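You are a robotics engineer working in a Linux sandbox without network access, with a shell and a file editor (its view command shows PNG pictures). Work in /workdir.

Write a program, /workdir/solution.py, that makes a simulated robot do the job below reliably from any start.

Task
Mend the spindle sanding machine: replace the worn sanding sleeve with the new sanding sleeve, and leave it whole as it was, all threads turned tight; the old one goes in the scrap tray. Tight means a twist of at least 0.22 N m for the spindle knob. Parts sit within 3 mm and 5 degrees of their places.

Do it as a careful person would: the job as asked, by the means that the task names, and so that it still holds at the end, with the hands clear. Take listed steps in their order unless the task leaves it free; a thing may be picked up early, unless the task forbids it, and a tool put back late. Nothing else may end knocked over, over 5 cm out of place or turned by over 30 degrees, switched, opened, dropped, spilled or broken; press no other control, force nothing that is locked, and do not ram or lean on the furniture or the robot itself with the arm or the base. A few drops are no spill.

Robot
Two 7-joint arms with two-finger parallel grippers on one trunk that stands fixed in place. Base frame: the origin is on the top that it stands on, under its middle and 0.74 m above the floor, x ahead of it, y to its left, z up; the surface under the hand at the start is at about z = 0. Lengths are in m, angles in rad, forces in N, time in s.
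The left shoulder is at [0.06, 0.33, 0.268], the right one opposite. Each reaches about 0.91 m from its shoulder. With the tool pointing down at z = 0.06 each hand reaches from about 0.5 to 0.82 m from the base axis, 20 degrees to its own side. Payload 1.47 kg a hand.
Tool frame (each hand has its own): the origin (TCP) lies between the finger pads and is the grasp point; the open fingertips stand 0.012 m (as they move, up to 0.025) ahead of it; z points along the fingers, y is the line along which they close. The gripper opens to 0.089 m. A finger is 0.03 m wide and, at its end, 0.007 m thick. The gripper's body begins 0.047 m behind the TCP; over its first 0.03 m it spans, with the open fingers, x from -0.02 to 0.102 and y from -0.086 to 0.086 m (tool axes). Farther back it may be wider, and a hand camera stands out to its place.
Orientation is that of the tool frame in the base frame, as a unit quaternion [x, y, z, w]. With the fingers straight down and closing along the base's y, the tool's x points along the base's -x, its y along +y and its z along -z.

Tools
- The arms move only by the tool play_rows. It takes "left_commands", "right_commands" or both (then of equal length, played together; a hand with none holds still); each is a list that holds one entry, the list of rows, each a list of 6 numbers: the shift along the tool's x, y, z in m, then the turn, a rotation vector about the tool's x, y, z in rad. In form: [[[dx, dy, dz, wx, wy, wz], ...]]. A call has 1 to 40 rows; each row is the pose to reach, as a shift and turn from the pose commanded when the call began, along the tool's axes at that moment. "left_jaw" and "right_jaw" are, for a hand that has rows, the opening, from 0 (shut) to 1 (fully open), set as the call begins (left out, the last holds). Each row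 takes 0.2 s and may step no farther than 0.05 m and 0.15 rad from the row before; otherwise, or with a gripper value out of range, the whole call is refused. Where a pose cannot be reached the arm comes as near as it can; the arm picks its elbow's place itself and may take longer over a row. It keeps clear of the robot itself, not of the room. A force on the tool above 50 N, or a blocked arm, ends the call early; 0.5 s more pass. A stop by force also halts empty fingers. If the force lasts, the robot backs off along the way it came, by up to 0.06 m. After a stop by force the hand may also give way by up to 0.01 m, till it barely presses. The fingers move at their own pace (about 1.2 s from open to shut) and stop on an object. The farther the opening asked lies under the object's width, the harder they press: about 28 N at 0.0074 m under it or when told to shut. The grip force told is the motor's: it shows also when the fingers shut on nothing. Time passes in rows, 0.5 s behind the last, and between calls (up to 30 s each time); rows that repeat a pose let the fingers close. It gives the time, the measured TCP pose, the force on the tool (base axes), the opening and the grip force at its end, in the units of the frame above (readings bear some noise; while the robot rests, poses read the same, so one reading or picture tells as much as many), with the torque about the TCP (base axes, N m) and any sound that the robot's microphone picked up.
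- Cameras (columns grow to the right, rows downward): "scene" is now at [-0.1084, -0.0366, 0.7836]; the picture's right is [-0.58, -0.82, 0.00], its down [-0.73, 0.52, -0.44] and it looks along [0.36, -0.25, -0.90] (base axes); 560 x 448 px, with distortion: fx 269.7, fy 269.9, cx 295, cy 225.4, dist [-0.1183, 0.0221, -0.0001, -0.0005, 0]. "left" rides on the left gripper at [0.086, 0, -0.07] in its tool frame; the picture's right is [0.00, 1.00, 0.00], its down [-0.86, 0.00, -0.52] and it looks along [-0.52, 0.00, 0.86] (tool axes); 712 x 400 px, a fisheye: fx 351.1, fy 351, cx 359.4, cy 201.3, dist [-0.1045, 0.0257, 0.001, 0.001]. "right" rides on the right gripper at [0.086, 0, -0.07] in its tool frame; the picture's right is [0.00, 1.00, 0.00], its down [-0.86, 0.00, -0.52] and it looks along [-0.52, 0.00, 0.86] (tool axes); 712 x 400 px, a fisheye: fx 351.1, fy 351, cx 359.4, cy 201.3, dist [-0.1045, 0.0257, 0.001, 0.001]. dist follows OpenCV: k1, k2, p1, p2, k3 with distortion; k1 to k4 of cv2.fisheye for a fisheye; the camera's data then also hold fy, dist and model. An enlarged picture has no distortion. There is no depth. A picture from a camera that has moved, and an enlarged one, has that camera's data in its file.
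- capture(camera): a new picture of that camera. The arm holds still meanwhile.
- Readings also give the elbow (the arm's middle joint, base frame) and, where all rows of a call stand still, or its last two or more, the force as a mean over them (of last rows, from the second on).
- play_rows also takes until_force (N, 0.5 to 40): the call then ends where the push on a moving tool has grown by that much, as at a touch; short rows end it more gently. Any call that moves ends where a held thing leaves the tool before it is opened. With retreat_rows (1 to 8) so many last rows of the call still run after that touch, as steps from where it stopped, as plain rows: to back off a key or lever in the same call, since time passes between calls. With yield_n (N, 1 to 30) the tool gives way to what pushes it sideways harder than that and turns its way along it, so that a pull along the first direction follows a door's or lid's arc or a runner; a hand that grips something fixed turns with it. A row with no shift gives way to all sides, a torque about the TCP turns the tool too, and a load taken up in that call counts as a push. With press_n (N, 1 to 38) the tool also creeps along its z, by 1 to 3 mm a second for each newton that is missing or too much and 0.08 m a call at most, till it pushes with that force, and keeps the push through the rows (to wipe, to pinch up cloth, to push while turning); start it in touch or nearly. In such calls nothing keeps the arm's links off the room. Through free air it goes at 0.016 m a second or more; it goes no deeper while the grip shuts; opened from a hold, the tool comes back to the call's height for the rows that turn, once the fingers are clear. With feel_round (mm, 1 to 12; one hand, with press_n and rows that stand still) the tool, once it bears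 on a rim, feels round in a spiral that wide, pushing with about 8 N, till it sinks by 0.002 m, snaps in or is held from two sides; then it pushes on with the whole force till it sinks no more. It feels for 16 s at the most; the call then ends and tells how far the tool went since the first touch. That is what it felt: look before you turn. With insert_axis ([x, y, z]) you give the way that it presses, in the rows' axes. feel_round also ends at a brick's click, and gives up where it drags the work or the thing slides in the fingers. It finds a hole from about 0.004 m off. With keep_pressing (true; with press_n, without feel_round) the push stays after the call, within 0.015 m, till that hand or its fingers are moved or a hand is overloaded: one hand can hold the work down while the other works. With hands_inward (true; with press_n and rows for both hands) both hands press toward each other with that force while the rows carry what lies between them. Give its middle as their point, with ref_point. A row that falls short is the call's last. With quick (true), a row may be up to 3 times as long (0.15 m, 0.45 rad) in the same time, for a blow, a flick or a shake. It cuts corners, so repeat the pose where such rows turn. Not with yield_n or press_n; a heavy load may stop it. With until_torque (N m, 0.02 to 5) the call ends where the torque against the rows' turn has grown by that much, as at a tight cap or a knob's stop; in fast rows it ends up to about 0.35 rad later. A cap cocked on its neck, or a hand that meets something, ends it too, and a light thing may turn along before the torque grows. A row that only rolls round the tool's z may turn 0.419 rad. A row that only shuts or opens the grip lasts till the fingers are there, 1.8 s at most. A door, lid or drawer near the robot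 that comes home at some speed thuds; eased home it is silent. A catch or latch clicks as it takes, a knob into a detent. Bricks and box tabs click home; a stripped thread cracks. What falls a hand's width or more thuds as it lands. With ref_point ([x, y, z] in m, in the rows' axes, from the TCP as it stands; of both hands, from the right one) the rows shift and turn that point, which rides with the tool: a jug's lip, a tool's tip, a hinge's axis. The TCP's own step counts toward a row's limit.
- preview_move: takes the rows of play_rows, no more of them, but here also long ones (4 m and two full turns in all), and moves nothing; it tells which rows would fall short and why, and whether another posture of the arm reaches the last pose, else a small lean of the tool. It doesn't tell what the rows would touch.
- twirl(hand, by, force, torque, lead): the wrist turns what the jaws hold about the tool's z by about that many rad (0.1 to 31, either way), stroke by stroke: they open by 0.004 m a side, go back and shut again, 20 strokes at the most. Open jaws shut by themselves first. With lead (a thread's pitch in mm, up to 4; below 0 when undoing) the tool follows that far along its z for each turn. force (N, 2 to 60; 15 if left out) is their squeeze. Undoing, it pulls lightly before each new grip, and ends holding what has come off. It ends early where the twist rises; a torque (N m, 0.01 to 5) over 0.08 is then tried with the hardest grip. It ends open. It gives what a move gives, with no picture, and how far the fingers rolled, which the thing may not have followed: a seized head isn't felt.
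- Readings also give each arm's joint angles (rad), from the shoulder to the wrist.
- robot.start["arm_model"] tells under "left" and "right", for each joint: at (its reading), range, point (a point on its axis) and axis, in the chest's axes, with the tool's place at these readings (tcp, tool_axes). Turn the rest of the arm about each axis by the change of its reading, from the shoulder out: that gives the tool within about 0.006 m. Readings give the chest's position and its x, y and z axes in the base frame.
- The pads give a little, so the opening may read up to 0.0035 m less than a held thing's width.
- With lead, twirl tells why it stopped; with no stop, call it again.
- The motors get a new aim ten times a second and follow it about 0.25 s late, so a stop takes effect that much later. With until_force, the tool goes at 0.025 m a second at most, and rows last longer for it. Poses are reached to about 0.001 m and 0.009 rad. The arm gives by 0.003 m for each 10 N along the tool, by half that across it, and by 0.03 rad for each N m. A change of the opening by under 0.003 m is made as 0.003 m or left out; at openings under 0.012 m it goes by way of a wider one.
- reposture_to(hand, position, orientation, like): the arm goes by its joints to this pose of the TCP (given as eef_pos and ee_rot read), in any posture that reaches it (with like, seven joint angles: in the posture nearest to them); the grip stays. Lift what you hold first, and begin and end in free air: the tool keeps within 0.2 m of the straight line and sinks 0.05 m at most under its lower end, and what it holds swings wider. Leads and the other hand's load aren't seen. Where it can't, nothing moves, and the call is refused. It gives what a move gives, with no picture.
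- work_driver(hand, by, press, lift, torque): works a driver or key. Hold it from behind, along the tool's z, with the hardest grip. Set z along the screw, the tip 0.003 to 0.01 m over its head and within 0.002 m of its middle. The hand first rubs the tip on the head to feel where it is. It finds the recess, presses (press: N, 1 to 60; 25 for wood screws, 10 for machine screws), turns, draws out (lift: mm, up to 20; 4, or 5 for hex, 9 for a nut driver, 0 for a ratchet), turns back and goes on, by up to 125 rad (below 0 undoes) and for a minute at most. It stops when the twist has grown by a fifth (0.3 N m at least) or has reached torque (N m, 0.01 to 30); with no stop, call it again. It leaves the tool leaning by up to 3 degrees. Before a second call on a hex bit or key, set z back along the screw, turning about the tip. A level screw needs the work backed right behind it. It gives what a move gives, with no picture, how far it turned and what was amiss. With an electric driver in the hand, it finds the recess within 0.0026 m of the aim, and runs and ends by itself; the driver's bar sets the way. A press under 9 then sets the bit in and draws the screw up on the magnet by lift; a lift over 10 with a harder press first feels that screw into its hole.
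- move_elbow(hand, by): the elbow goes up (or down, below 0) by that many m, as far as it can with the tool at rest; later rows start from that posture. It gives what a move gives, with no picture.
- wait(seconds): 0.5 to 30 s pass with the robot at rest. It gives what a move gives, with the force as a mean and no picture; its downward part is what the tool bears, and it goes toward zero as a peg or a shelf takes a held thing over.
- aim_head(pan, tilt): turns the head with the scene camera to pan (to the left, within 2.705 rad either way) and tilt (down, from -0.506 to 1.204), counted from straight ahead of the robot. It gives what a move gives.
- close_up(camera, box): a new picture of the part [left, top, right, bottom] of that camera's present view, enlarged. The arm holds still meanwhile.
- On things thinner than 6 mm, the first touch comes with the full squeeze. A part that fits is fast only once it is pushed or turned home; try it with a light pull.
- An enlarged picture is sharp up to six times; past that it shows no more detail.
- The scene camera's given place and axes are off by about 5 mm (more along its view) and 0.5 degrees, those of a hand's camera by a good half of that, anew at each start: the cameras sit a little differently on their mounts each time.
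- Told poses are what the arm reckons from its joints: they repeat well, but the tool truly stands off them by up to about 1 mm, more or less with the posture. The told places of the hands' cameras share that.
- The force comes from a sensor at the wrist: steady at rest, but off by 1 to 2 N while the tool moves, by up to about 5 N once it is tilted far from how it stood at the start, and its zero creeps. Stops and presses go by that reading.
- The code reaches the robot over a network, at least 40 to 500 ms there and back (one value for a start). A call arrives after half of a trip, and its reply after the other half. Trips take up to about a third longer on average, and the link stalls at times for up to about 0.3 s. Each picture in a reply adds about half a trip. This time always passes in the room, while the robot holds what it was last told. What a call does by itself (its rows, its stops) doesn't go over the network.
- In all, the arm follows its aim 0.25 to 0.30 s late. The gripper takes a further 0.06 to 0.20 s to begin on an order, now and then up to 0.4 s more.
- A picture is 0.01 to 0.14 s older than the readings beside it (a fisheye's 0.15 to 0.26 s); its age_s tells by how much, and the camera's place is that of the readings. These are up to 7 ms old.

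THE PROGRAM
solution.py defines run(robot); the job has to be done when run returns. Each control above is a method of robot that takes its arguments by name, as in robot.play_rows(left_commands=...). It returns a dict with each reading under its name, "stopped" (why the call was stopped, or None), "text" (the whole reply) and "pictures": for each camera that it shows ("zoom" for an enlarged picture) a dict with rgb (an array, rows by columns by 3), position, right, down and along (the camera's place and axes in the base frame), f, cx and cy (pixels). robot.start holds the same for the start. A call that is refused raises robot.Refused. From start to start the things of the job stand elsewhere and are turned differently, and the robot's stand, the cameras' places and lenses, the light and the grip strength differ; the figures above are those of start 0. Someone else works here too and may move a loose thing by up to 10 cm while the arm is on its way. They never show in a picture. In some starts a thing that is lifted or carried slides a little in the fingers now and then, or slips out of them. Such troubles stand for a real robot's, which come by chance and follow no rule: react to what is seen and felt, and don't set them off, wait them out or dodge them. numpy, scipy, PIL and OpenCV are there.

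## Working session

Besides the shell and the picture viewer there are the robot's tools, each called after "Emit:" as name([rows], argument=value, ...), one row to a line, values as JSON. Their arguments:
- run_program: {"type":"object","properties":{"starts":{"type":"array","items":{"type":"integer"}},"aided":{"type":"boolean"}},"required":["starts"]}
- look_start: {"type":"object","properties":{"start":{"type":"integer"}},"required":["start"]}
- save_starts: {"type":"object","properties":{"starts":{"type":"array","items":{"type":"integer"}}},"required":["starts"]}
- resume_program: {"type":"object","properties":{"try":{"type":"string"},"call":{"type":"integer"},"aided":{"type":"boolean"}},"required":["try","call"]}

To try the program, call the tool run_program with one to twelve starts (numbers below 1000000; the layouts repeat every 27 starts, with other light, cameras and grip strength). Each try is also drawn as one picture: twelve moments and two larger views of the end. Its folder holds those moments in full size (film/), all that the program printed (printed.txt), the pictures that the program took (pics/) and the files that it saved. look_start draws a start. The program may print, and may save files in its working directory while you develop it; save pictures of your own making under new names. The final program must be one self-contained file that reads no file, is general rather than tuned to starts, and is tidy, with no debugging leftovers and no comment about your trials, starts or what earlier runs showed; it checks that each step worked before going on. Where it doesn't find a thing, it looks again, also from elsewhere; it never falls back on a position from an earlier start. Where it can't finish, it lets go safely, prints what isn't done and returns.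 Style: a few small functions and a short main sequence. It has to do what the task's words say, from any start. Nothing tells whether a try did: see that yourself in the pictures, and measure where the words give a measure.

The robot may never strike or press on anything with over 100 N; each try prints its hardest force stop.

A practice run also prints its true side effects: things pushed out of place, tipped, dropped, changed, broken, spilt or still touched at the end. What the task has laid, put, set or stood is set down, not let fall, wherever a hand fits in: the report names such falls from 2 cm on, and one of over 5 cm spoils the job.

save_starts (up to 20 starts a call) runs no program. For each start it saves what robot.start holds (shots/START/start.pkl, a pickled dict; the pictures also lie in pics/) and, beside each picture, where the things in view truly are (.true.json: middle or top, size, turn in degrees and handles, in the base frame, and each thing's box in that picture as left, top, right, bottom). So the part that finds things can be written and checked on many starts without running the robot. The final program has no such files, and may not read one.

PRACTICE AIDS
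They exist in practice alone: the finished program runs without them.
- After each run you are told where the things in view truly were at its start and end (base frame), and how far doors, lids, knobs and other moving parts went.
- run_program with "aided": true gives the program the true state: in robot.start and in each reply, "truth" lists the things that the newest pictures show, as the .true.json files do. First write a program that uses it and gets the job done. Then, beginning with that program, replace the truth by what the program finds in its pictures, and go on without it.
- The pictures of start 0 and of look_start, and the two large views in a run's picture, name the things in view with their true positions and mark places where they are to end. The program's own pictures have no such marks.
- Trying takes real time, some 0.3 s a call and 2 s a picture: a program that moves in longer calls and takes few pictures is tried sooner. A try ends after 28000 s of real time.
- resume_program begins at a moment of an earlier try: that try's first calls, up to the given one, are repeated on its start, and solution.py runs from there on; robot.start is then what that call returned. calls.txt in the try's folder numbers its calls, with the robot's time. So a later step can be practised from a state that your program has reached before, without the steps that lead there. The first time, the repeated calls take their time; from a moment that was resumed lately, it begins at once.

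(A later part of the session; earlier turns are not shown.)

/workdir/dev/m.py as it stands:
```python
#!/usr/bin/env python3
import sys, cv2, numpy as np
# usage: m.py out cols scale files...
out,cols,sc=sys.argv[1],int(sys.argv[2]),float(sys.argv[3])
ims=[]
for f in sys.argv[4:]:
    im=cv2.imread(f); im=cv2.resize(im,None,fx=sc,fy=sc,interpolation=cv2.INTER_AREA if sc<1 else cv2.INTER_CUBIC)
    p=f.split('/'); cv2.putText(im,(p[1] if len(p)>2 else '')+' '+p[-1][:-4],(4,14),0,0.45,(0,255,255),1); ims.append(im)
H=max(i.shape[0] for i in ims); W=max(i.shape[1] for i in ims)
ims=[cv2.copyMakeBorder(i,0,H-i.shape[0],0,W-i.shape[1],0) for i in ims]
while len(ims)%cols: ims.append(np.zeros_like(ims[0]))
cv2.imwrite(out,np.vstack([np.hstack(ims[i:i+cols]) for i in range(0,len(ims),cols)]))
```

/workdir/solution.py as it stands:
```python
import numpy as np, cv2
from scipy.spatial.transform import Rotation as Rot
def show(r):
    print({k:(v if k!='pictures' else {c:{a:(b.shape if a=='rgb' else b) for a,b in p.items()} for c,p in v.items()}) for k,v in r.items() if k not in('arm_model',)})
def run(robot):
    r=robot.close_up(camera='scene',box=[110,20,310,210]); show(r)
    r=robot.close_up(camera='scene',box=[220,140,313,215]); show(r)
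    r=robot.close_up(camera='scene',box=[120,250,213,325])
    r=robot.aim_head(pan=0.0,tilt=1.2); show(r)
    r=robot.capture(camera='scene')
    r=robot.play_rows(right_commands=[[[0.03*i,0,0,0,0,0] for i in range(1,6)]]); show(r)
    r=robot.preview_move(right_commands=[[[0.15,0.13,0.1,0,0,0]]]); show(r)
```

View /workdir/dev/v.png

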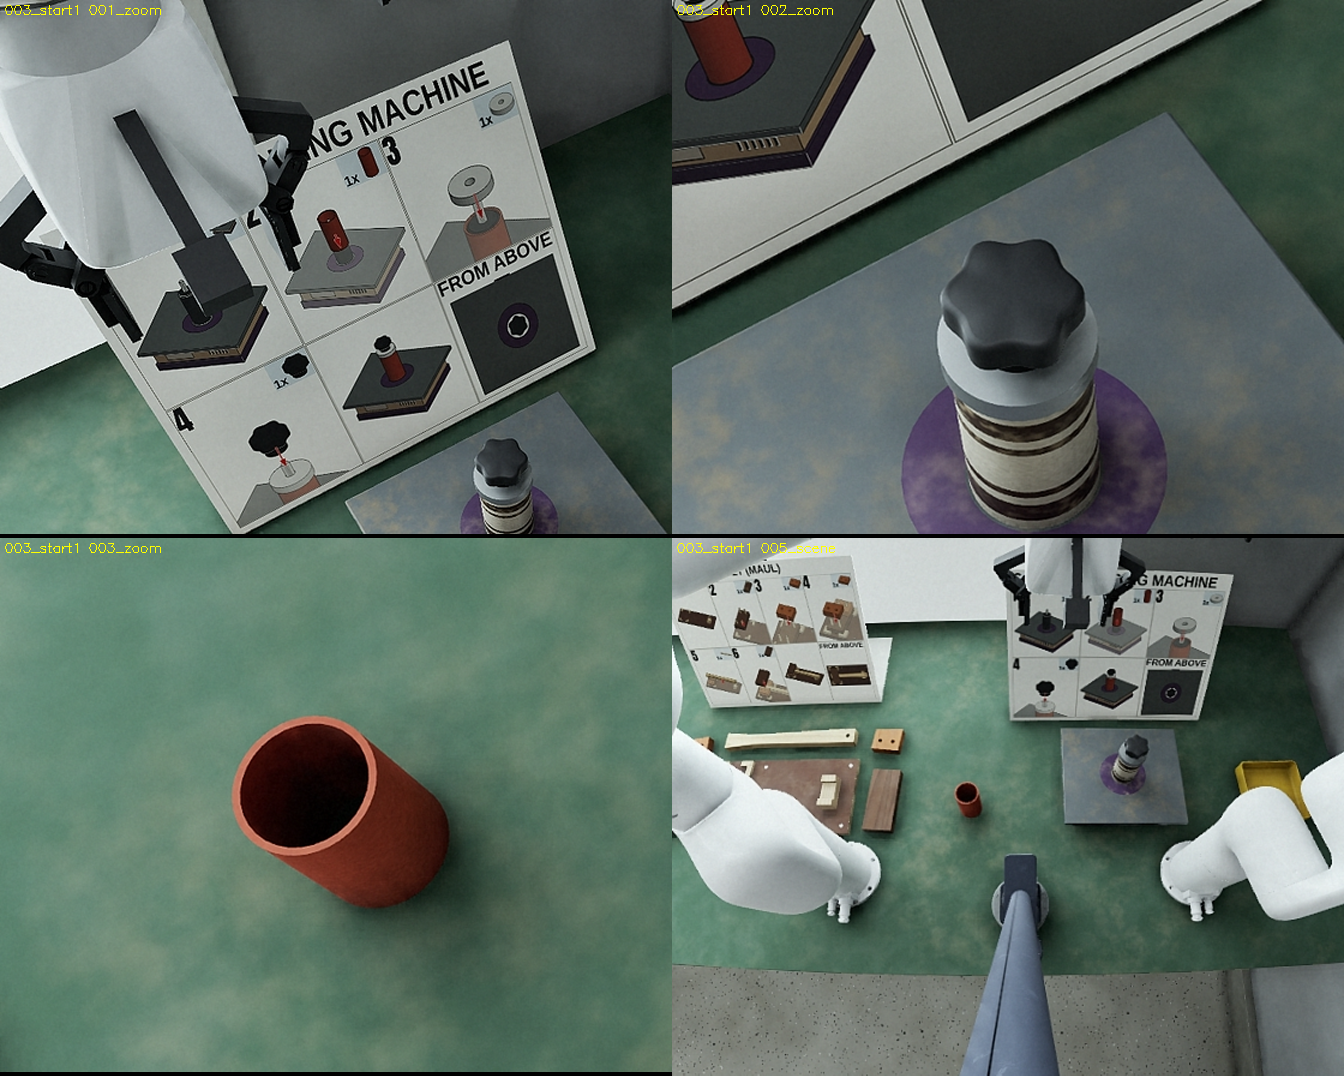

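```bash
cd /workdir; cat > dev/base.py <<'E'
import numpy as np, cv2
from scipy.spatial.transform import Rotation as Rot
np.set_printoptions(precision=4,suppress=True,linewidth=200)
def down(yaw,lean=0.0):
    return Rot.from_euler('z',yaw)*Rot.from_euler('x',np.pi)*Rot.from_euler('y',lean)
class Bot:
    def __init__(s,robot):
        s.r=robot; s.last=dict(robot.start)
    def call(s,name,**kw):
        r=getattr(s.r,name)(**kw); s.last.update(r); return r
    def pos(s,h): return np.array(s.last[h+'_eef_pos'])
    def rot(s,h): return Rot.from_quat(s.last[h+'_ee_rot'])
    def yaw(s,h):
        x=s.rot(h).apply([1,0,0]); return np.arctan2(x[1],x[0])
    def rows(s,h,p,R=None,step=0.04,turn=0.14,hold=0):
        p0,R0=s.pos(h),s.rot(h)
        d=R0.inv().apply(np.asarray(p)-p0); w=(R0.inv()*R).as_rotvec() if R is not None else np.zeros(3)
        n=max(1,int(np.ceil(max(np.linalg.norm(d)/step,np.linalg.norm(w)/turn))))
        n=min(n,40-hold)
        return [(np.r_[d,w]*min(i,n)/n).tolist() for i in range(1,n+1+hold)]
    def go(s,h,p,R=None,jaw=None,step=0.04,hold=0,tag='',**kw):
        kw[h+'_commands']=[s.rows(h,p,R,step,hold=hold)]
        if jaw is not None: kw[h+'_jaw']=jaw
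        r=s.call('play_rows',**kw); s.say(h,r,tag or 'go'); return r
    def jaw(s,h,v,n=1,**kw):
        kw[h+'_commands']=[[[0]*6]*n]; kw[h+'_jaw']=v
        r=s.call('play_rows',**kw); s.say(h,r,'jaw'); return r
    def say(s,h,r,tag=''):
        known=('t:','left_','right_','chest','head')
        extra=[l for l in r['text'].split('\n') if not l.startswith(known)]
        z=s.rot(h).apply([0,0,1])
        print(f"{tag} t={r.get('t')} p={r.get(h+'_eef_pos')} yaw={s.yaw(h):.3f} z={z[:2].round(3)} F={r.get(h+'_force')} T={r.get(h+'_torque')} w={r.get(h+'_gripper_width')} g={r.get(h+'_finger_force')} q={np.round(r.get(h+'_joint angles'),2).tolist()} stop={r['stopped']} {extra}")
    def truth(s,name):
        for t in s.last['truth']:
            if t['name']==name: return t
E
cat > dev/e1.py <<'E'
def run(robot):
    b=Bot(robot); h='right'
    b.call('aim_head',pan=-0.2,tilt=1.2)
    b.go('left',[0.33,0.25,0.40],down(np.pi))
    S=np.array([0.24,-0.195,0])
    r=b.call('reposture_to',hand=h,position=[0.26,-0.2,0.33],orientation=down(0.6).as_quat().tolist(),like=[0.6,-0.7,0,2.3,0,1.5,0]); b.say(h,r,'rep')
    b.call('capture',camera='scene'); b.call('capture',camera='right')
    b.go(h,S+[0,0,0.22],down(0.6))
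    b.call('capture',camera='scene'); b.call('capture',camera='right')
    b.call('close_up',camera='right',box=[270,120,450,260])
    b.go(h,S+[0,0,0.22],down(0.6+1.57))
    b.call('capture',camera='scene'); b.call('capture',camera='right')
    b.go(h,S+[0,0,0.22],down(0.6))
    b.go(h,S+[0,0,0.22],down(0.6-1.57))
    b.call('capture',camera='scene'); b.call('capture',camera='right')
    # side view with left
    b.go('left',[0.25,0.1,0.30],down(np.pi/2))
    b.go('left',[0.22,0.02,0.2],down(np.pi/2,0.7))
    b.call('capture',camera='left'); b.call('capture',camera='scene')
    b.call('close_up',camera='left',box=[200,100,500,300])
    b.go('left',[0.25,0.1,0.30],down(np.pi/2))
    b.go('left',[0.25,0.12,0.30],down(0.6,0.5))
    b.call('capture',camera='left')
E
cat dev/base.py dev/e1.py > solution.py
```

```text
(no output)
```

Emit:
run_program(starts=[1], aided=true)

```text
start 1: the program ran to its end; ended at 40 s after 24 calls; force stops 0; side effects: none; picture: runs/004_start1/film.png
truly, at the start (base frame, m): new sanding sleeve middle [0.198, 0.099, 0.038], turned 176.0 degrees; drum washer middle [0.24, -0.195, 0.149], turned -90.0 degrees; spindle knob middle [0.24, -0.195, 0.166], turned -90.0 degrees; worn sanding sleeve middle [0.24, -0.195, 0.106], turned -90.0 degrees; sleeve tray top [0.225, -0.525, 0.004], turned -88.0 degrees; sander leaflet middle [0.498, -0.185, 0.133], turned -89.0 degrees; spindle sanding machine middle [0.241, -0.195, 0.085], turned -90.0 degrees
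truly, at the end (base frame, m): new sanding sleeve middle [0.198, 0.099, 0.038], turned 176.0 degrees; drum washer middle [0.24, -0.195, 0.149], turned -90.0 degrees; spindle knob middle [0.24, -0.195, 0.166], turned -90.0 degrees; worn sanding sleeve middle [0.24, -0.195, 0.106], turned -90.0 degrees; sleeve tray top [0.225, -0.525, 0.004], turned -88.0 degrees; spindle sanding machine middle [0.241, -0.195, 0.085], turned -90.0 degrees; sander leaflet middle [0.498, -0.185, 0.133], turned -89.0 degrees; smooth mallet cheek middle [0.21, 0.277, 0.01], turned -93.0 degrees; mallet core block middle [0.348, 0.282, 0.01], turned -96.0 degrees; scrap tray middle [0.225, -0.525, 0.015], turned -88.0 degrees
one ["left joints allow a turn about the tool's z of: [1.745, -6.283]"]
rep t=8.5 p=[0.2597, -0.1999, 0.3295] yaw=0.603 z=[0.002 0.001] F=[0.1, -0.2, 0.1] T=[0.04, 0.04, -0.01] w=0.0888 g=0.1 q=[0.58, -0.83, 0.0, 2.42, 0.0, 1.55, -0.02] stop=None []
go t=11.7 p=[0.2398, -0.1953, 0.2209] yaw=0.603 z=[ 0.003 -0.001] F=[0.4, 0.0, -0.1] T=[0.01, 0.07, 0.0] w=0.0888 g=0.0 q=[0.59, -0.92, 0.05, 2.77, 0.04, 1.3, 0.0] stop=None ["right joints allow a turn about the tool's z of: [4.014, -4.538]"]
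go t=17.1 p=[0.2401, -0.1952, 0.2194] yaw=2.165 z=[-0.004  0.   ] F=[0.1, 0.1, -0.1] T=[0.0, 0.03, 0.0] w=0.0888 g=0.1 q=[1.01, -0.96, -0.3, 2.76, -0.24, 1.33, -1.27] stop=None ["right joints allow a turn about the tool's z of: [5.585, -2.967]"]
go t=22.0 p=[0.2402, -0.1946, 0.2202] yaw=0.599 z=[-0.004 -0.001] F=[0.0, 0.0, -0.1] T=[0.02, 0.01, 0.0] w=0.0888 g=0.1 q=[0.59, -0.92, 0.05, 2.77, 0.04, 1.29, 0.0] stop=None ["right joints allow a turn about the tool's z of: [4.014, -4.538]"]
go t=25.4 p=[0.2401, -0.1949, 0.22] yaw=-0.977 z=[0.007 0.001] F=[0.2, 0.0, -0.3] T=[0.01, 0.03, 0.0] w=0.0888 g=0.1 q=[0.18, -1.0, 0.37, 2.76, 0.32, 1.35, 1.29] stop=None ["right joints allow a turn about the tool's z of: [2.443, -6.109]"]
go t=30.2 p=[0.2502, 0.0994, 0.2998] yaw=1.568 z=[0. 0.] F=[0.1, 0.1, 0.3] T=[-0.01, 0.02, 0.0] w=0.0888 g=0.0 q=[2.2, -1.1, -0.78, 2.32, -0.69, 1.73, -3.06] stop=None ["left joints allow a turn about the tool's z of: [0.524, -6.283]"]
go t=32.4 p=[0.2233, 0.0304, 0.2126] yaw=1.576 z=[0.    0.575] F=[-0.4, 0.0, -0.5] T=[0.03, -0.03, -0.02] w=0.0888 g=0.0 q=[3.03, -0.69, -1.53, 1.97, -0.61, 1.89, -2.96] stop=None ['left hand out of reach, approached as far as the arm can: row 6 (row 6: joint 1 at its end (1 is at the shoulder); short by 0.016 m and 0.087 rad)', "left joints allow a turn about the tool's z of: [0.175, -6.283]"]
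go t=36.5 p=[0.2508, 0.1, 0.3003] yaw=1.571 z=[ 0.001 -0.004] F=[0.0, -0.1, 0.6] T=[0.01, -0.02, 0.0] w=0.0888 g=0.0 q=[2.35, -1.24, -0.79, 2.3, -0.78, 1.85, -2.95] stop=None ["left joints allow a turn about the tool's z of: [0.524, -6.283]"]
go t=38.7 p=[0.2496, 0.1142, 0.2998] yaw=0.914 z=[0.252 0.234] F=[-0.2, 0.1, -0.3] T=[-0.01, -0.03, -0.02] w=0.0888 g=0.0 q=[3.06, -1.58, -0.68, 2.2, -0.98, 2.61, -3.06] stop=None ['left hand out of reach, approached as far as the arm can: row 6 (row 6: joint 1, 7 at its end (1 is at the shoulder); short by 0.001 m and 0.052 rad)', "left joints allow a turn about the tool's z of: [0.0, -6.283]"]
```

```bash
cd /workdir; ls runs/004_start1/pics/*.png | xargs -n1 basename | tr '\n' ' '; python3 dev/m.py dev/v.png 3 0.85 $(ls runs/004_start1/pics/*.png | grep -v 000_)
```

```text
000_left.png 000_right.png 000_scene.png 005_scene.png 006_right.png 008_scene.png 009_right.png 010_zoom.png 012_scene.png 013_right.png 017_scene.png 018_right.png 022_left.png 023_scene.png 024_zoom.png 028_left.png 
```

View /workdir/dev/v.png

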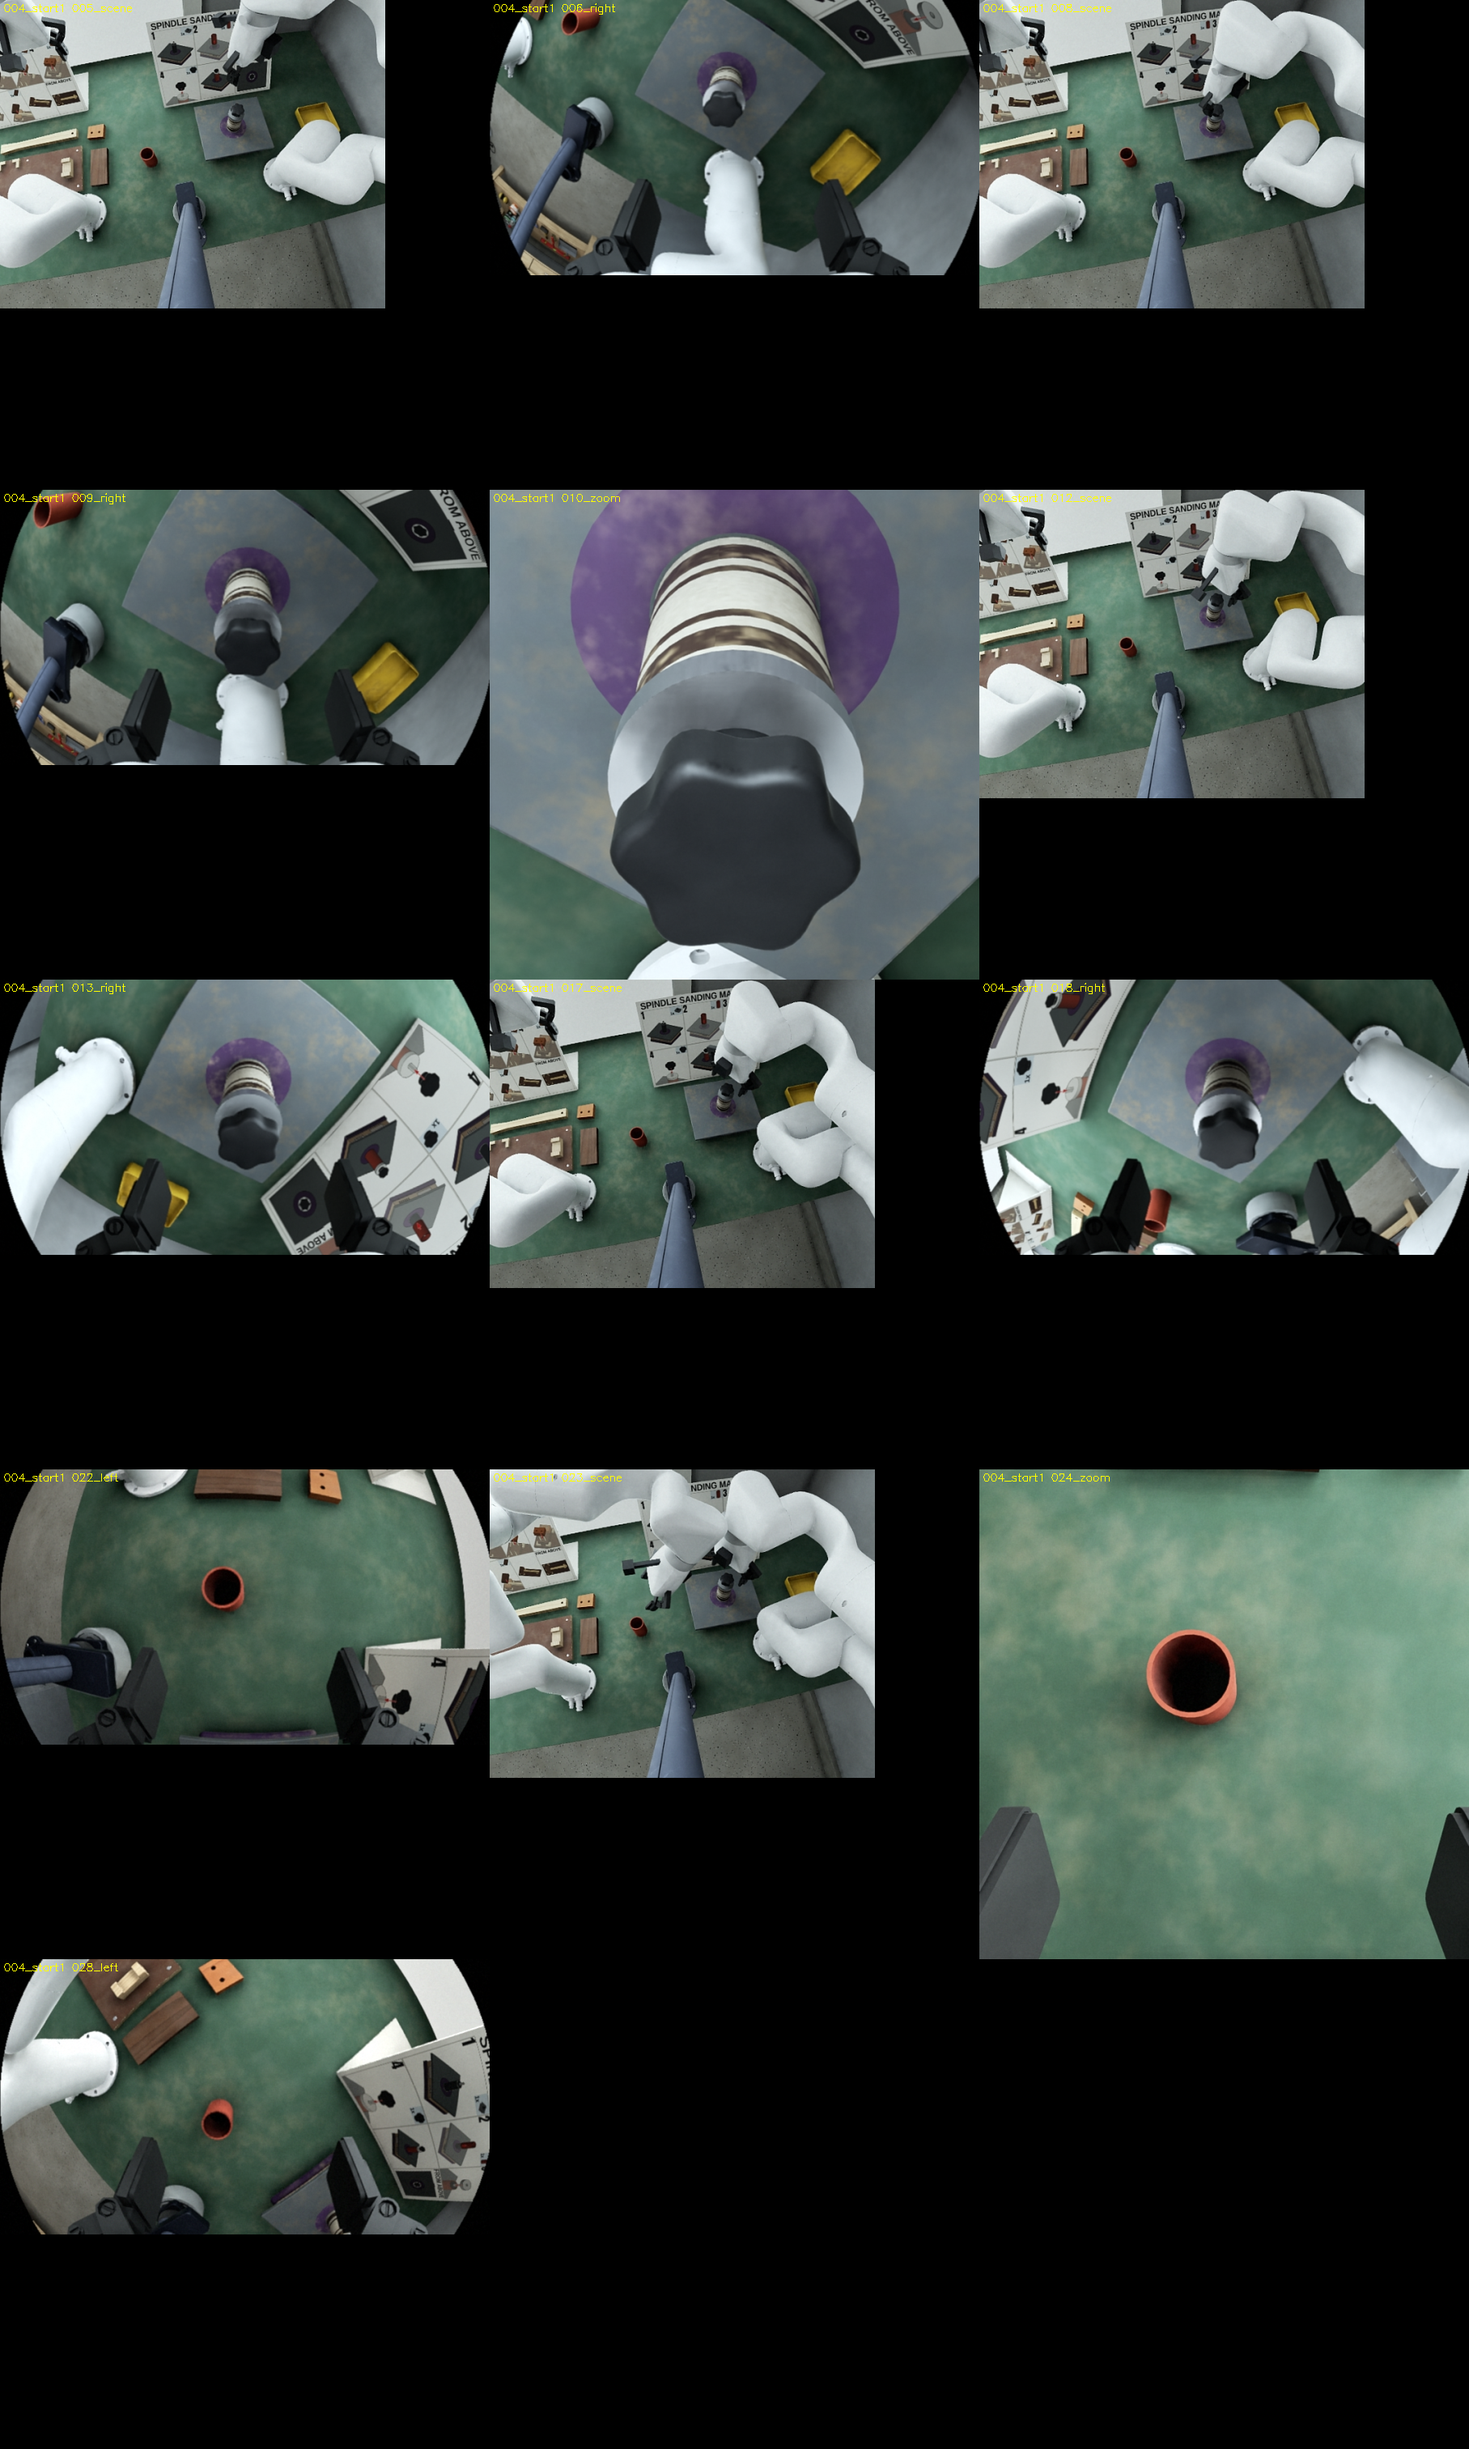

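```bash
cd /workdir; cat > dev/e2.py <<'E'
def tr(b):
    print('   ',[(t['name'][-12:],t['centre'],t['yaw'],t['tilt']) for t in b.last['truth'] if any(k in t['name'] for k in('knob','washer','sanding sleeve'))])
def run(robot):
    b=Bot(robot); h='right'
    b.call('aim_head',pan=-0.2,tilt=1.2)
    b.go('left',[0.33,0.25,0.40],down(np.pi))
    S=np.array([0.24,-0.195,0]); Y=np.pi/3
    r=b.call('reposture_to',hand=h,position=[0.26,-0.2,0.33],orientation=down(Y).as_quat().tolist(),like=[0.6,-0.7,0,2.3,0,1.5,0]); b.say(h,r,'rep')
    b.go(h,S+[0,0,0.22],down(Y),jaw=0.65)
    b.go(h,S+[0,0,0.183],down(Y),step=0.015)
    b.call('capture',camera='right')
    b.jaw(h,0.0)
    b.call('capture',camera='right'); tr(b)
    r=b.call('twirl',hand=h,by=-25,force=30,lead=-1.5); b.say(h,r,'twirl')
    b.call('capture',camera='right'); tr(b)
E
cat dev/base.py dev/e2.py > solution.py
```

```text
(no output)
```

Emit:
run_program(starts=[1], aided=true)

```text
start 1: the program ran to its end; ended at 87 s after 10 calls; force stops 0; side effects: none; picture: runs/005_start1/film.png
truly, at the start (base frame, m): new sanding sleeve middle [0.198, 0.099, 0.038], turned 176.0 degrees; drum washer middle [0.24, -0.195, 0.149], turned -90.0 degrees; spindle knob middle [0.24, -0.195, 0.166], turned -90.0 degrees; worn sanding sleeve middle [0.24, -0.195, 0.106], turned -90.0 degrees; sleeve tray top [0.225, -0.525, 0.004], turned -88.0 degrees; sander leaflet middle [0.498, -0.185, 0.133], turned -89.0 degrees; spindle sanding machine middle [0.241, -0.195, 0.085], turned -90.0 degrees
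truly, at the end (base frame, m): new sanding sleeve middle [0.198, 0.099, 0.038], turned 176.0 degrees; drum washer middle [0.24, -0.196, 0.149], turned -90.0 degrees; spindle knob middle [0.24, -0.196, 0.17], turned 111.0 degrees; worn sanding sleeve middle [0.24, -0.196, 0.106], turned -90.0 degrees; sleeve tray top [0.225, -0.525, 0.004], turned -88.0 degrees; spindle sanding machine middle [0.241, -0.196, 0.085], turned -90.0 degrees; sander leaflet middle [0.498, -0.185, 0.133], turned -89.0 degrees; scrap tray middle [0.225, -0.525, 0.015], turned -88.0 degrees; mallet core block middle [0.348, 0.282, 0.01], turned -96.0 degrees; smooth mallet cheek middle [0.21, 0.277, 0.01], turned -93.0 degrees
go t=5.0 p=[0.3296, 0.25, 0.4001] yaw=3.142 z=[0. 0.] F=[0.2, -0.1, 0.1] T=[0.01, 0.03, 0.01] w=0.0888 g=0.1 q=[0.65, -0.65, -0.22, 2.09, -0.13, 1.68, -2.68] stop=None ["left joints allow a turn about the tool's z of: [1.745, -6.283]"]
rep t=8.9 p=[0.2604, -0.1996, 0.3298] yaw=1.047 z=[0. 0.] F=[0.4, 0.2, 0.0] T=[-0.01, 0.05, -0.02] w=0.0888 g=0.1 q=[0.87, -0.85, -0.18, 2.41, -0.13, 1.57, -0.3] stop=None []
go t=10.5 p=[0.2395, -0.1956, 0.2204] yaw=1.049 z=[-0.001 -0.003] F=[-0.1, -0.1, 0.2] T=[0.02, -0.01, 0.01] w=0.058 g=0.0 q=[0.85, -0.94, -0.16, 2.77, -0.14, 1.31, -0.26] stop=None ["right joints allow a turn about the tool's z of: [4.363, -4.014]"]
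go t=12.2 p=[0.2396, -0.1948, 0.1827] yaw=1.047 z=[-0.001  0.002] F=[0.2, 0.2, 0.0] T=[-0.01, 0.04, 0.0] w=0.058 g=0.0 q=[0.83, -0.91, -0.18, 2.87, -0.15, 1.18, -0.26] stop=None ["right joints allow a turn about the tool's z of: [4.363, -3.84]"]
jaw t=15.0 p=[0.2404, -0.1948, 0.1833] yaw=1.047 z=[ 0.001 -0.002] F=[2.2, -1.5, 0.2] T=[-0.03, -0.01, 0.0] w=0.0364 g=28.1 q=[0.83, -0.91, -0.18, 2.87, -0.15, 1.18, -0.26] stop=None ["right joints allow a turn about the tool's z of: [4.363, -3.84]"]
    [('nding sleeve', [0.198, 0.099, 0.038], 176.0, 0), ('drum washer', [0.24, -0.195, 0.149], -90.0, 0), ('spindle knob', [0.24, -0.195, 0.166], -90.0, 0), ('nding sleeve', [0.24, -0.195, 0.106], -90.0, 0)]
twirl t=85.7 p=[0.2401, -0.1951, 0.1865] yaw=-1.729 z=[ 0.001 -0.004] F=[0.2, -0.2, -0.3] T=[0.05, 0.04, 0.01] w=0.0544 g=0.1 q=[1.75, -1.4, -0.82, 2.78, -0.81, 1.66, -3.07] stop=None ['fingers rolled: -16.057', 'strokes: 6']
    [('nding sleeve', [0.198, 0.099, 0.038], 176.0, 0), ('drum washer', [0.24, -0.196, 0.149], -90.0, 0), ('spindle knob', [0.24, -0.196, 0.17], 111.0, 0), ('nding sleeve', [0.24, -0.196, 0.106], -90.0, 0)]
```

```bash
cd /workdir; cat runs/005_start1/calls.txt; python3 dev/m.py dev/v.png 3 0.7 $(ls runs/005_start1/pics/*.png | grep -v 000_) $(ls runs/005_start1/film/*.png | sed -n '5p;8p;12p')
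cat > dev/e3.py <<'E'
def tr(b):
    print('   ',[(t['name'][-12:],t['centre'],t['yaw'],t['tilt']) for t in b.last['truth'] if any(k in t['name'] for k in('knob','washer','sanding sleeve'))])
def run(robot):
    b=Bot(robot); h='right'
    b.call('wait',seconds=0.5)
    r=b.call('twirl',hand=h,by=-25,force=30,lead=-1.5); b.say(h,r,'twirl')
    b.call('capture',camera='right'); tr(b)
E
cat dev/base.py dev/e3.py > solution.py
```

```text
1 1.5 s aim_head
2 5.0 s play_rows
3 8.9 s reposture_to
4 10.5 s play_rows
5 12.2 s play_rows
6 12.7 s capture
7 15.0 s play_rows
8 15.4 s capture
9 85.7 s twirl
10 86.2 s capture
```

View /workdir/dev/v.png

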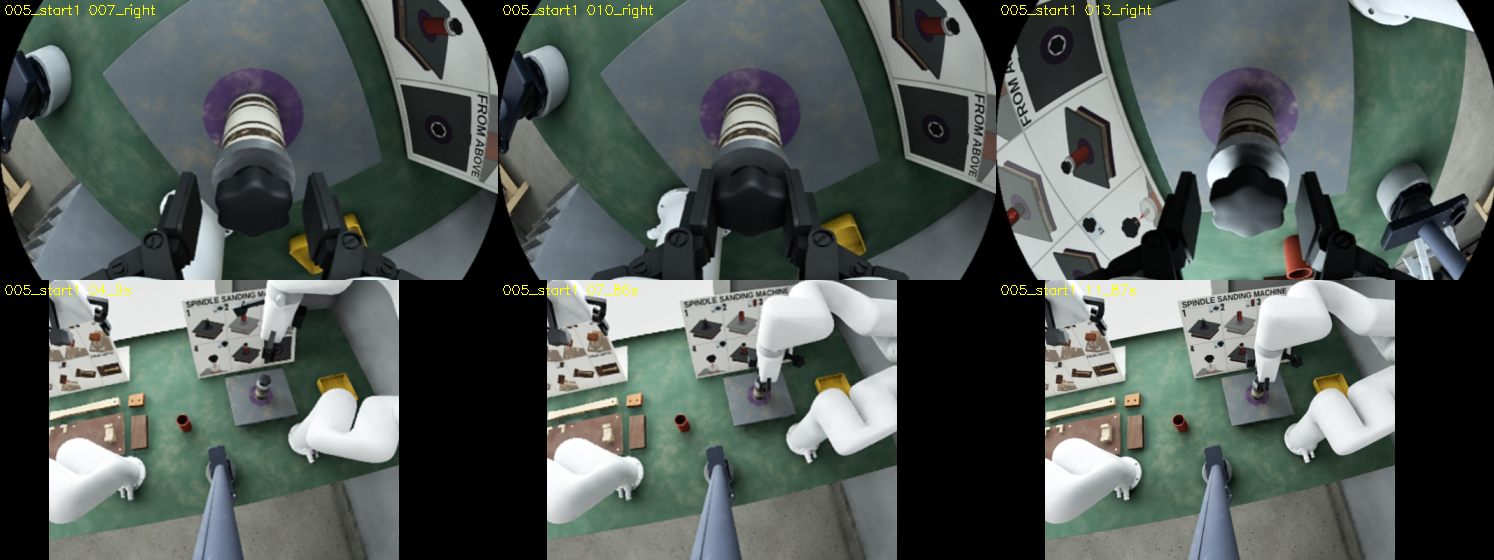

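Emit:
resume_program(try="005_start1", call=10, aided=true)

```text
start 1: the program ran to its end; ended at 152 s after 3 calls; force stops 0; side effects: none; picture: runs/006_start1/film.png
truly, at the start (base frame, m): new sanding sleeve middle [0.198, 0.099, 0.038], turned 176.0 degrees; drum washer middle [0.24, -0.195, 0.149], turned -90.0 degrees; spindle knob middle [0.24, -0.195, 0.166], turned -90.0 degrees; worn sanding sleeve middle [0.24, -0.195, 0.106], turned -90.0 degrees; sleeve tray top [0.225, -0.525, 0.004], turned -88.0 degrees; sander leaflet middle [0.498, -0.185, 0.133], turned -89.0 degrees; spindle sanding machine middle [0.241, -0.195, 0.085], turned -90.0 degrees
truly, at the end (base frame, m): new sanding sleeve middle [0.198, 0.099, 0.038], turned 176.0 degrees; drum washer middle [0.24, -0.197, 0.149], turned -90.0 degrees; spindle knob middle [0.24, -0.197, 0.173], turned 112.0 degrees; worn sanding sleeve middle [0.24, -0.197, 0.106], turned -90.0 degrees; sleeve tray top [0.225, -0.525, 0.004], turned -88.0 degrees; spindle sanding machine middle [0.241, -0.197, 0.085], turned -90.0 degrees; sander leaflet middle [0.498, -0.185, 0.133], turned -89.0 degrees; scrap tray middle [0.225, -0.525, 0.015], turned -88.0 degrees; mallet core block middle [0.348, 0.282, 0.01], turned -96.0 degrees; smooth mallet cheek middle [0.21, 0.277, 0.01], turned -93.0 degrees
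twirl t=151.5 p=[0.2396, -0.1967, 0.1896] yaw=-1.714 z=[ 0.01  -0.012] F=[0.3, -0.2, -0.4] T=[0.04, 0.04, 0.01] w=0.0544 g=0.0 q=[1.77, -1.42, -0.81, 2.77, -0.82, 1.68, -3.06] stop=None ['fingers rolled: -12.566', 'strokes: 5']
    [('nding sleeve', [0.198, 0.099, 0.038], 176.0, 0), ('drum washer', [0.24, -0.197, 0.149], -90.0, 0), ('spindle knob', [0.24, -0.197, 0.173], 112.0, 0), ('nding sleeve', [0.24, -0.197, 0.106], -90.0, 0)]
```

```bash
cd /workdir; cat > dev/e3.py <<'E'
def tr(b):
    print('   ',[(t['name'][-12:],t['centre'],t['yaw'],t['tilt']) for t in b.last['truth'] if any(k in t['name'] for k in('knob','washer','sanding sleeve'))])
def run(robot):
    b=Bot(robot); h='right'
    b.call('aim_head',pan=-0.2,tilt=1.2)
    b.go('left',[0.33,0.25,0.40],down(np.pi))
    S=np.array([0.24,-0.195,0]); Y=0.0
    r=b.call('reposture_to',hand=h,position=[0.26,-0.2,0.33],orientation=down(Y).as_quat().tolist(),like=[0.6,-0.7,0,2.3,0,1.5,0]); b.say(h,r,'rep')
    b.go(h,S+[0,0,0.22],down(-np.pi/3),jaw=0.6)
    z=0.183
    b.go(h,S+[0,0,z],down(-np.pi/3),step=0.015)
    for k in range(20):
        b.jaw(h,0.0)
        n=21
        rows=[[0,0,-0.00075*i/n,0,0,-np.pi*i/n*0.999] for i in range(1,n+1)]
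        r=b.call('play_rows',right_commands=[rows]); b.say(h,r,f'turn{k}')
        z+=0.00075
        r=b.go(h,b.pos(h)+[0,0,0.003],step=0.001,hold=2,tag='pull')
        if r['right_force'][2]>-3: break
        b.go(h,b.pos(h)-[0,0,0.002],jaw=0.55,hold=3)
        rows=[[0,0,0,0,0,np.pi*i/8] for i in range(1,9)]
        r=b.call('play_rows',right_commands=[rows])
        b.go(h,S+[0,0,z],down(-np.pi/3))
    b.call('capture',camera='right'); tr(b)
E
cat dev/base.py dev/e3.py > solution.py
```

```text
(no output)
```

Emit:
run_program(starts=[1], aided=true)

```text
start 1: the program ran to its end; ended at 159 s after 63 calls; force stops 0; side effects: spindle knob is still touched; picture: runs/007_start1/film.png
truly, at the start (base frame, m): new sanding sleeve middle [0.198, 0.099, 0.038], turned 176.0 degrees; drum washer middle [0.24, -0.195, 0.149], turned -90.0 degrees; spindle knob middle [0.24, -0.195, 0.166], turned -90.0 degrees; worn sanding sleeve middle [0.24, -0.195, 0.106], turned -90.0 degrees; sleeve tray top [0.225, -0.525, 0.004], turned -88.0 degrees; sander leaflet middle [0.498, -0.185, 0.133], turned -89.0 degrees; spindle sanding machine middle [0.241, -0.195, 0.085], turned -90.0 degrees
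truly, at the end (base frame, m): new sanding sleeve middle [0.198, 0.099, 0.038], turned 176.0 degrees; drum washer middle [0.239, -0.196, 0.149], turned -90.0 degrees; spindle knob middle [0.239, -0.196, 0.173], turned -90.0 degrees; worn sanding sleeve middle [0.239, -0.196, 0.106], turned -90.0 degrees; sleeve tray top [0.225, -0.525, 0.004], turned -88.0 degrees; spindle sanding machine middle [0.241, -0.196, 0.085], turned -90.0 degrees; sander leaflet middle [0.498, -0.185, 0.133], turned -89.0 degrees; scrap tray middle [0.225, -0.525, 0.015], turned -88.0 degrees; mallet core block middle [0.348, 0.282, 0.01], turned -96.0 degrees; smooth mallet cheek middle [0.21, 0.277, 0.01], turned -93.0 degrees
's z of: [4.712, -2.793]"]
go t=133.7 p=[0.2392, -0.195, 0.1891] yaw=-1.043 z=[-0.003 -0.001] F=[0.3, -0.2, -0.2] T=[0.04, 0.05, 0.01] w=0.0484 g=0.0 q=[0.09, -1.01, 0.48, 2.83, 0.42, 1.29, 1.28] stop=None ["right joints allow a turn about the tool's z of: [1.571, -5.934]"]
jaw t=135.5 p=[0.2391, -0.1952, 0.1891] yaw=-1.043 z=[-0.003 -0.001] F=[-0.2, -0.5, 0.1] T=[0.02, 0.06, 0.03] w=0.0364 g=27.5 q=[0.09, -1.01, 0.48, 2.83, 0.42, 1.29, 1.28] stop=None ["right joints allow a turn about the tool's z of: [1.571, -5.934]"]
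turn8 t=140.7 p=[0.2398, -0.1962, 0.1897] yaw=2.096 z=[ 0.001 -0.005] F=[1.7, -5.1, 1.0] T=[-0.05, -0.1, 0.01] w=0.0364 g=27.8 q=[0.86, -0.92, -0.19, 2.85, -0.17, 1.21, -1.3] stop=None ["right joints allow a turn about the tool's z of: [4.712, -2.793]"]
pull t=142.9 p=[0.2397, -0.1961, 0.1896] yaw=2.102 z=[-0.007 -0.008] F=[4.4, 0.1, -7.4] T=[-0.32, 0.22, 0.04] w=0.0364 g=27.7 q=[0.86, -0.92, -0.2, 2.84, -0.17, 1.22, -1.3] stop=None ["right joints allow a turn about the tool's z of: [4.712, -2.793]"]
go t=144.7 p=[0.2396, -0.1955, 0.1909] yaw=2.099 z=[-0.004  0.   ] F=[0.2, 0.0, -0.2] T=[0.02, 0.03, 0.02] w=0.0484 g=0.0 q=[0.86, -0.92, -0.2, 2.84, -0.16, 1.22, -1.3] stop=None ["right joints allow a turn about the tool's z of: [4.712, -2.793]"]
go t=148.6 p=[0.2398, -0.1951, 0.1903] yaw=-1.044 z=[-0.005 -0.001] F=[0.1, -0.2, -0.4] T=[0.04, 0.01, 0.01] w=0.0484 g=0.1 q=[0.08, -1.01, 0.49, 2.83, 0.43, 1.3, 1.27] stop=None ["right joints allow a turn about the tool's z of: [1.571, -5.934]"]
jaw t=150.4 p=[0.2394, -0.1956, 0.1895] yaw=-1.043 z=[-0.006 -0.003] F=[-2.2, -1.4, 1.0] T=[0.03, 0.07, 0.01] w=0.0364 g=28.4 q=[0.08, -1.01, 0.49, 2.83, 0.43, 1.3, 1.27] stop=None ["right joints allow a turn about the tool's z of: [1.571, -5.934]"]
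turn9 t=155.6 p=[0.2393, -0.1957, 0.1902] yaw=2.096 z=[ 0.002 -0.004] F=[-1.7, -6.7, 1.9] T=[0.22, -0.12, -0.02] w=0.0364 g=28.0 q=[0.85, -0.92, -0.18, 2.85, -0.16, 1.21, -1.3] stop=None ["right joints allow a turn about the tool's z of: [4.712, -2.793]"]
pull t=157.9 p=[0.2393, -0.1956, 0.1901] yaw=2.096 z=[-0.002 -0.008] F=[-1.8, -5.6, -2.9] T=[0.4, -0.44, -0.01] w=0.0364 g=28.4 q=[0.85, -0.92, -0.18, 2.84, -0.16, 1.22, -1.3] stop=None ["right joints allow a turn about the tool's z of: [4.712, -2.793]"]
    [('nding sleeve', [0.198, 0.099, 0.038], 176.0, 0), ('drum washer', [0.239, -0.196, 0.149], -90.0, 0), ('spindle knob', [0.239, -0.196, 0.173], -90.0, 0), ('nding sleeve', [0.239, -0.196, 0.106], -90.0, 0)]
```

```bash
cd /workdir; sed -i "s/known=('t:','left_','right_','chest','head')/known=('t:','left_','right_','chest','head','left joints allow','right joints allow')/" dev/base.py; sed 's/ q=.*//' runs/007_start1/printed.txt | grep -v '^go' | cut -c1-170
```

```text
rep t=9.1 p=[0.26, -0.2005, 0.3292] yaw=0.004 z=[-0.002  0.002] F=[0.1, -0.1, 0.1] T=[0.02, 0.02, 0.0] w=0.0888 g=0.1
jaw t=15.2 p=[0.2401, -0.1949, 0.1832] yaw=-1.052 z=[0.002 0.003] F=[0.2, 0.0, 0.3] T=[0.01, 0.04, 0.0] w=0.0364 g=28.5
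turn0 t=20.3 p=[0.2401, -0.195, 0.1838] yaw=2.093 z=[-0.002  0.001] F=[-3.5, -1.3, 2.3] T=[0.3, -0.22, 0.0] w=0.0364 g=28.0
pull t=22.5 p=[0.2398, -0.1951, 0.1838] yaw=2.092 z=[0.001 0.002] F=[3.8, 2.5, -11.4] T=[-0.37, 0.04, 0.03] w=0.0364 g=27.9
jaw t=30.5 p=[0.24, -0.1956, 0.1829] yaw=-1.040 z=[0. 0.] F=[-3.2, -3.5, 4.2] T=[0.1, -0.26, -0.02] w=0.0364 g=27.0
turn1 t=35.7 p=[0.2395, -0.1944, 0.1836] yaw=2.099 z=[-0.006  0.01 ] F=[-2.9, 1.7, 0.9] T=[0.26, 0.23, -0.04] w=0.0364 g=27.1
pull t=38.0 p=[0.2395, -0.1949, 0.1836] yaw=2.103 z=[-0.001  0.005] F=[1.0, 4.9, -8.2] T=[-0.31, 0.02, 0.05] w=0.0364 g=26.6
jaw t=45.4 p=[0.2398, -0.1951, 0.1846] yaw=-1.043 z=[-0.002  0.001] F=[-2.5, -0.9, 0.5] T=[0.03, 0.06, 0.01] w=0.0364 g=28.0
turn2 t=50.6 p=[0.2403, -0.1957, 0.1856] yaw=2.099 z=[-0.001 -0.002] F=[-1.7, -6.1, 1.2] T=[0.17, -0.16, -0.04] w=0.0364 g=28.3
pull t=52.8 p=[0.24, -0.1959, 0.1856] yaw=2.099 z=[-0.004  0.   ] F=[-1.2, -2.4, -5.8] T=[0.39, -0.36, -0.04] w=0.0364 g=28.5
jaw t=60.3 p=[0.239, -0.1955, 0.1855] yaw=-1.043 z=[-0.01  -0.001] F=[-2.3, -1.3, 0.7] T=[-0.02, 0.09, 0.02] w=0.0364 g=28.1
turn3 t=65.5 p=[0.2396, -0.196, 0.1862] yaw=2.090 z=[ 0.    -0.007] F=[-1.7, -5.6, 1.2] T=[0.18, -0.13, -0.04] w=0.0364 g=27.8
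pull t=67.7 p=[0.2396, -0.1961, 0.1861] yaw=2.092 z=[-0.005 -0.009] F=[1.9, -1.1, -4.9] T=[-0.03, 0.13, 0.05] w=0.0364 g=27.8
jaw t=75.1 p=[0.2395, -0.1957, 0.186] yaw=-1.040 z=[-0.006 -0.003] F=[-2.1, -1.4, 0.5] T=[-0.05, 0.06, 0.0] w=0.0364 g=27.0
turn4 t=80.3 p=[0.2394, -0.1958, 0.1866] yaw=2.096 z=[ 0.002 -0.001] F=[0.0, -0.1, -0.1] T=[0.0, 0.02, 0.01] w=0.0364 g=27.5
pull t=82.6 p=[0.2395, -0.1958, 0.1866] yaw=2.094 z=[0.003 0.001] F=[-0.7, 2.8, -6.8] T=[0.08, -0.02, 0.03] w=0.0364 g=28.2
jaw t=90.6 p=[0.2395, -0.196, 0.1871] yaw=-1.043 z=[-0.003  0.002] F=[-2.4, -1.7, 1.0] T=[-0.01, 0.16, 0.02] w=0.0364 g=28.1
turn5 t=96.0 p=[0.2392, -0.1953, 0.188] yaw=2.096 z=[-0.002  0.001] F=[-3.8, 0.9, 1.4] T=[0.05, 0.03, -0.03] w=0.0364 g=28.4
pull t=98.2 p=[0.2392, -0.1953, 0.188] yaw=2.099 z=[-0.002  0.001] F=[-0.2, 2.9, -5.6] T=[0.1, -0.03, -0.02] w=0.0364 g=27.9
jaw t=105.8 p=[0.2394, -0.1958, 0.1873] yaw=-1.043 z=[-0.01   0.003] F=[-2.1, -1.3, 0.6] T=[-0.01, 0.1, 0.02] w=0.0364 g=28.0
turn6 t=111.1 p=[0.2394, -0.1957, 0.1881] yaw=2.090 z=[-0.001 -0.002] F=[-2.3, -2.1, -0.2] T=[-0.12, 0.02, -0.03] w=0.0364 g=27.8
pull t=113.3 p=[0.2394, -0.1957, 0.1881] yaw=2.090 z=[-0.004  0.   ] F=[1.1, -3.1, -7.0] T=[0.06, -0.02, -0.02] w=0.0364 g=27.5
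jaw t=120.6 p=[0.2395, -0.1955, 0.1882] yaw=-1.040 z=[-0.003  0.002] F=[-3.1, -0.3, 1.1] T=[0.04, 0.14, -0.01] w=0.0364 g=27.8
turn7 t=125.8 p=[0.2395, -0.1958, 0.1889] yaw=2.096 z=[-0.001 -0.002] F=[-4.7, -2.0, 1.9] T=[-0.31, -0.04, 0.01] w=0.0364 g=27.7
pull t=128.0 p=[0.2395, -0.1959, 0.1889] yaw=2.096 z=[-0.003 -0.001] F=[-2.3, -0.7, -6.2] T=[-0.22, -0.03, -0.02] w=0.0364 g=27.6
jaw t=135.5 p=[0.2391, -0.1952, 0.1891] yaw=-1.043 z=[-0.003 -0.001] F=[-0.2, -0.5, 0.1] T=[0.02, 0.06, 0.03] w=0.0364 g=27.5
turn8 t=140.7 p=[0.2398, -0.1962, 0.1897] yaw=2.096 z=[ 0.001 -0.005] F=[1.7, -5.1, 1.0] T=[-0.05, -0.1, 0.01] w=0.0364 g=27.8
pull t=142.9 p=[0.2397, -0.1961, 0.1896] yaw=2.102 z=[-0.007 -0.008] F=[4.4, 0.1, -7.4] T=[-0.32, 0.22, 0.04] w=0.0364 g=27.7
jaw t=150.4 p=[0.2394, -0.1956, 0.1895] yaw=-1.043 z=[-0.006 -0.003] F=[-2.2, -1.4, 1.0] T=[0.03, 0.07, 0.01] w=0.0364 g=28.4
turn9 t=155.6 p=[0.2393, -0.1957, 0.1902] yaw=2.096 z=[ 0.002 -0.004] F=[-1.7, -6.7, 1.9] T=[0.22, -0.12, -0.02] w=0.0364 g=28.0
pull t=157.9 p=[0.2393, -0.1956, 0.1901] yaw=2.096 z=[-0.002 -0.008] F=[-1.8, -5.6, -2.9] T=[0.4, -0.44, -0.01] w=0.0364 g=28.4
    [('nding sleeve', [0.198, 0.099, 0.038], 176.0, 0), ('drum washer', [0.239, -0.196, 0.149], -90.0, 0), ('spindle knob', [0.239, -0.196, 0.173], -90.0, 0), ('nding sle
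```

```bash
cd /workdir; tail -4 runs/007_start1/calls.txt; cat > dev/e3.py <<'E'
def tr(b):
    print('   ',[(t['name'][-12:],t['centre'],t['yaw'],t['tilt']) for t in b.last['truth'] if any(k in t['name'] for k in('knob','washer','sanding sleeve'))])
def run(robot):
    b=Bot(robot); h='right'
    b.call('wait',seconds=0.5)
    S=np.array([0.2393,-0.1957,0]); z=0.1905
    for k in range(10,24):
        b.go(h,b.pos(h)-[0,0,0.002],jaw=0.55,hold=3)
        rows=[[0,0,0,0,0,np.pi*i/8] for i in range(1,9)]
        r=b.call('play_rows',right_commands=[rows])
        b.go(h,S+[0,0,z],down(-np.pi/3),hold=1)
        b.jaw(h,0.0)
        n=21
        rows=[[0,0,-0.00075*i/n,0,0,-np.pi*i/n*0.999] for i in range(1,n+1)]
        r=b.call('play_rows',right_commands=[rows]); b.say(h,r,f'turn{k}')
        z+=0.00075
        z0=b.pos(h)[2]
        r=b.go(h,b.pos(h)+[0,0,0.0035],step=0.001,hold=2,tag='pull')
        if b.pos(h)[2]-z0>0.002: break
    b.call('capture',camera='right'); tr(b)
E
cat dev/base.py dev/e3.py > solution.py
```

```text
60 150.4 s play_rows
61 155.6 s play_rows
62 157.9 s play_rows
63 158.4 s capture
```

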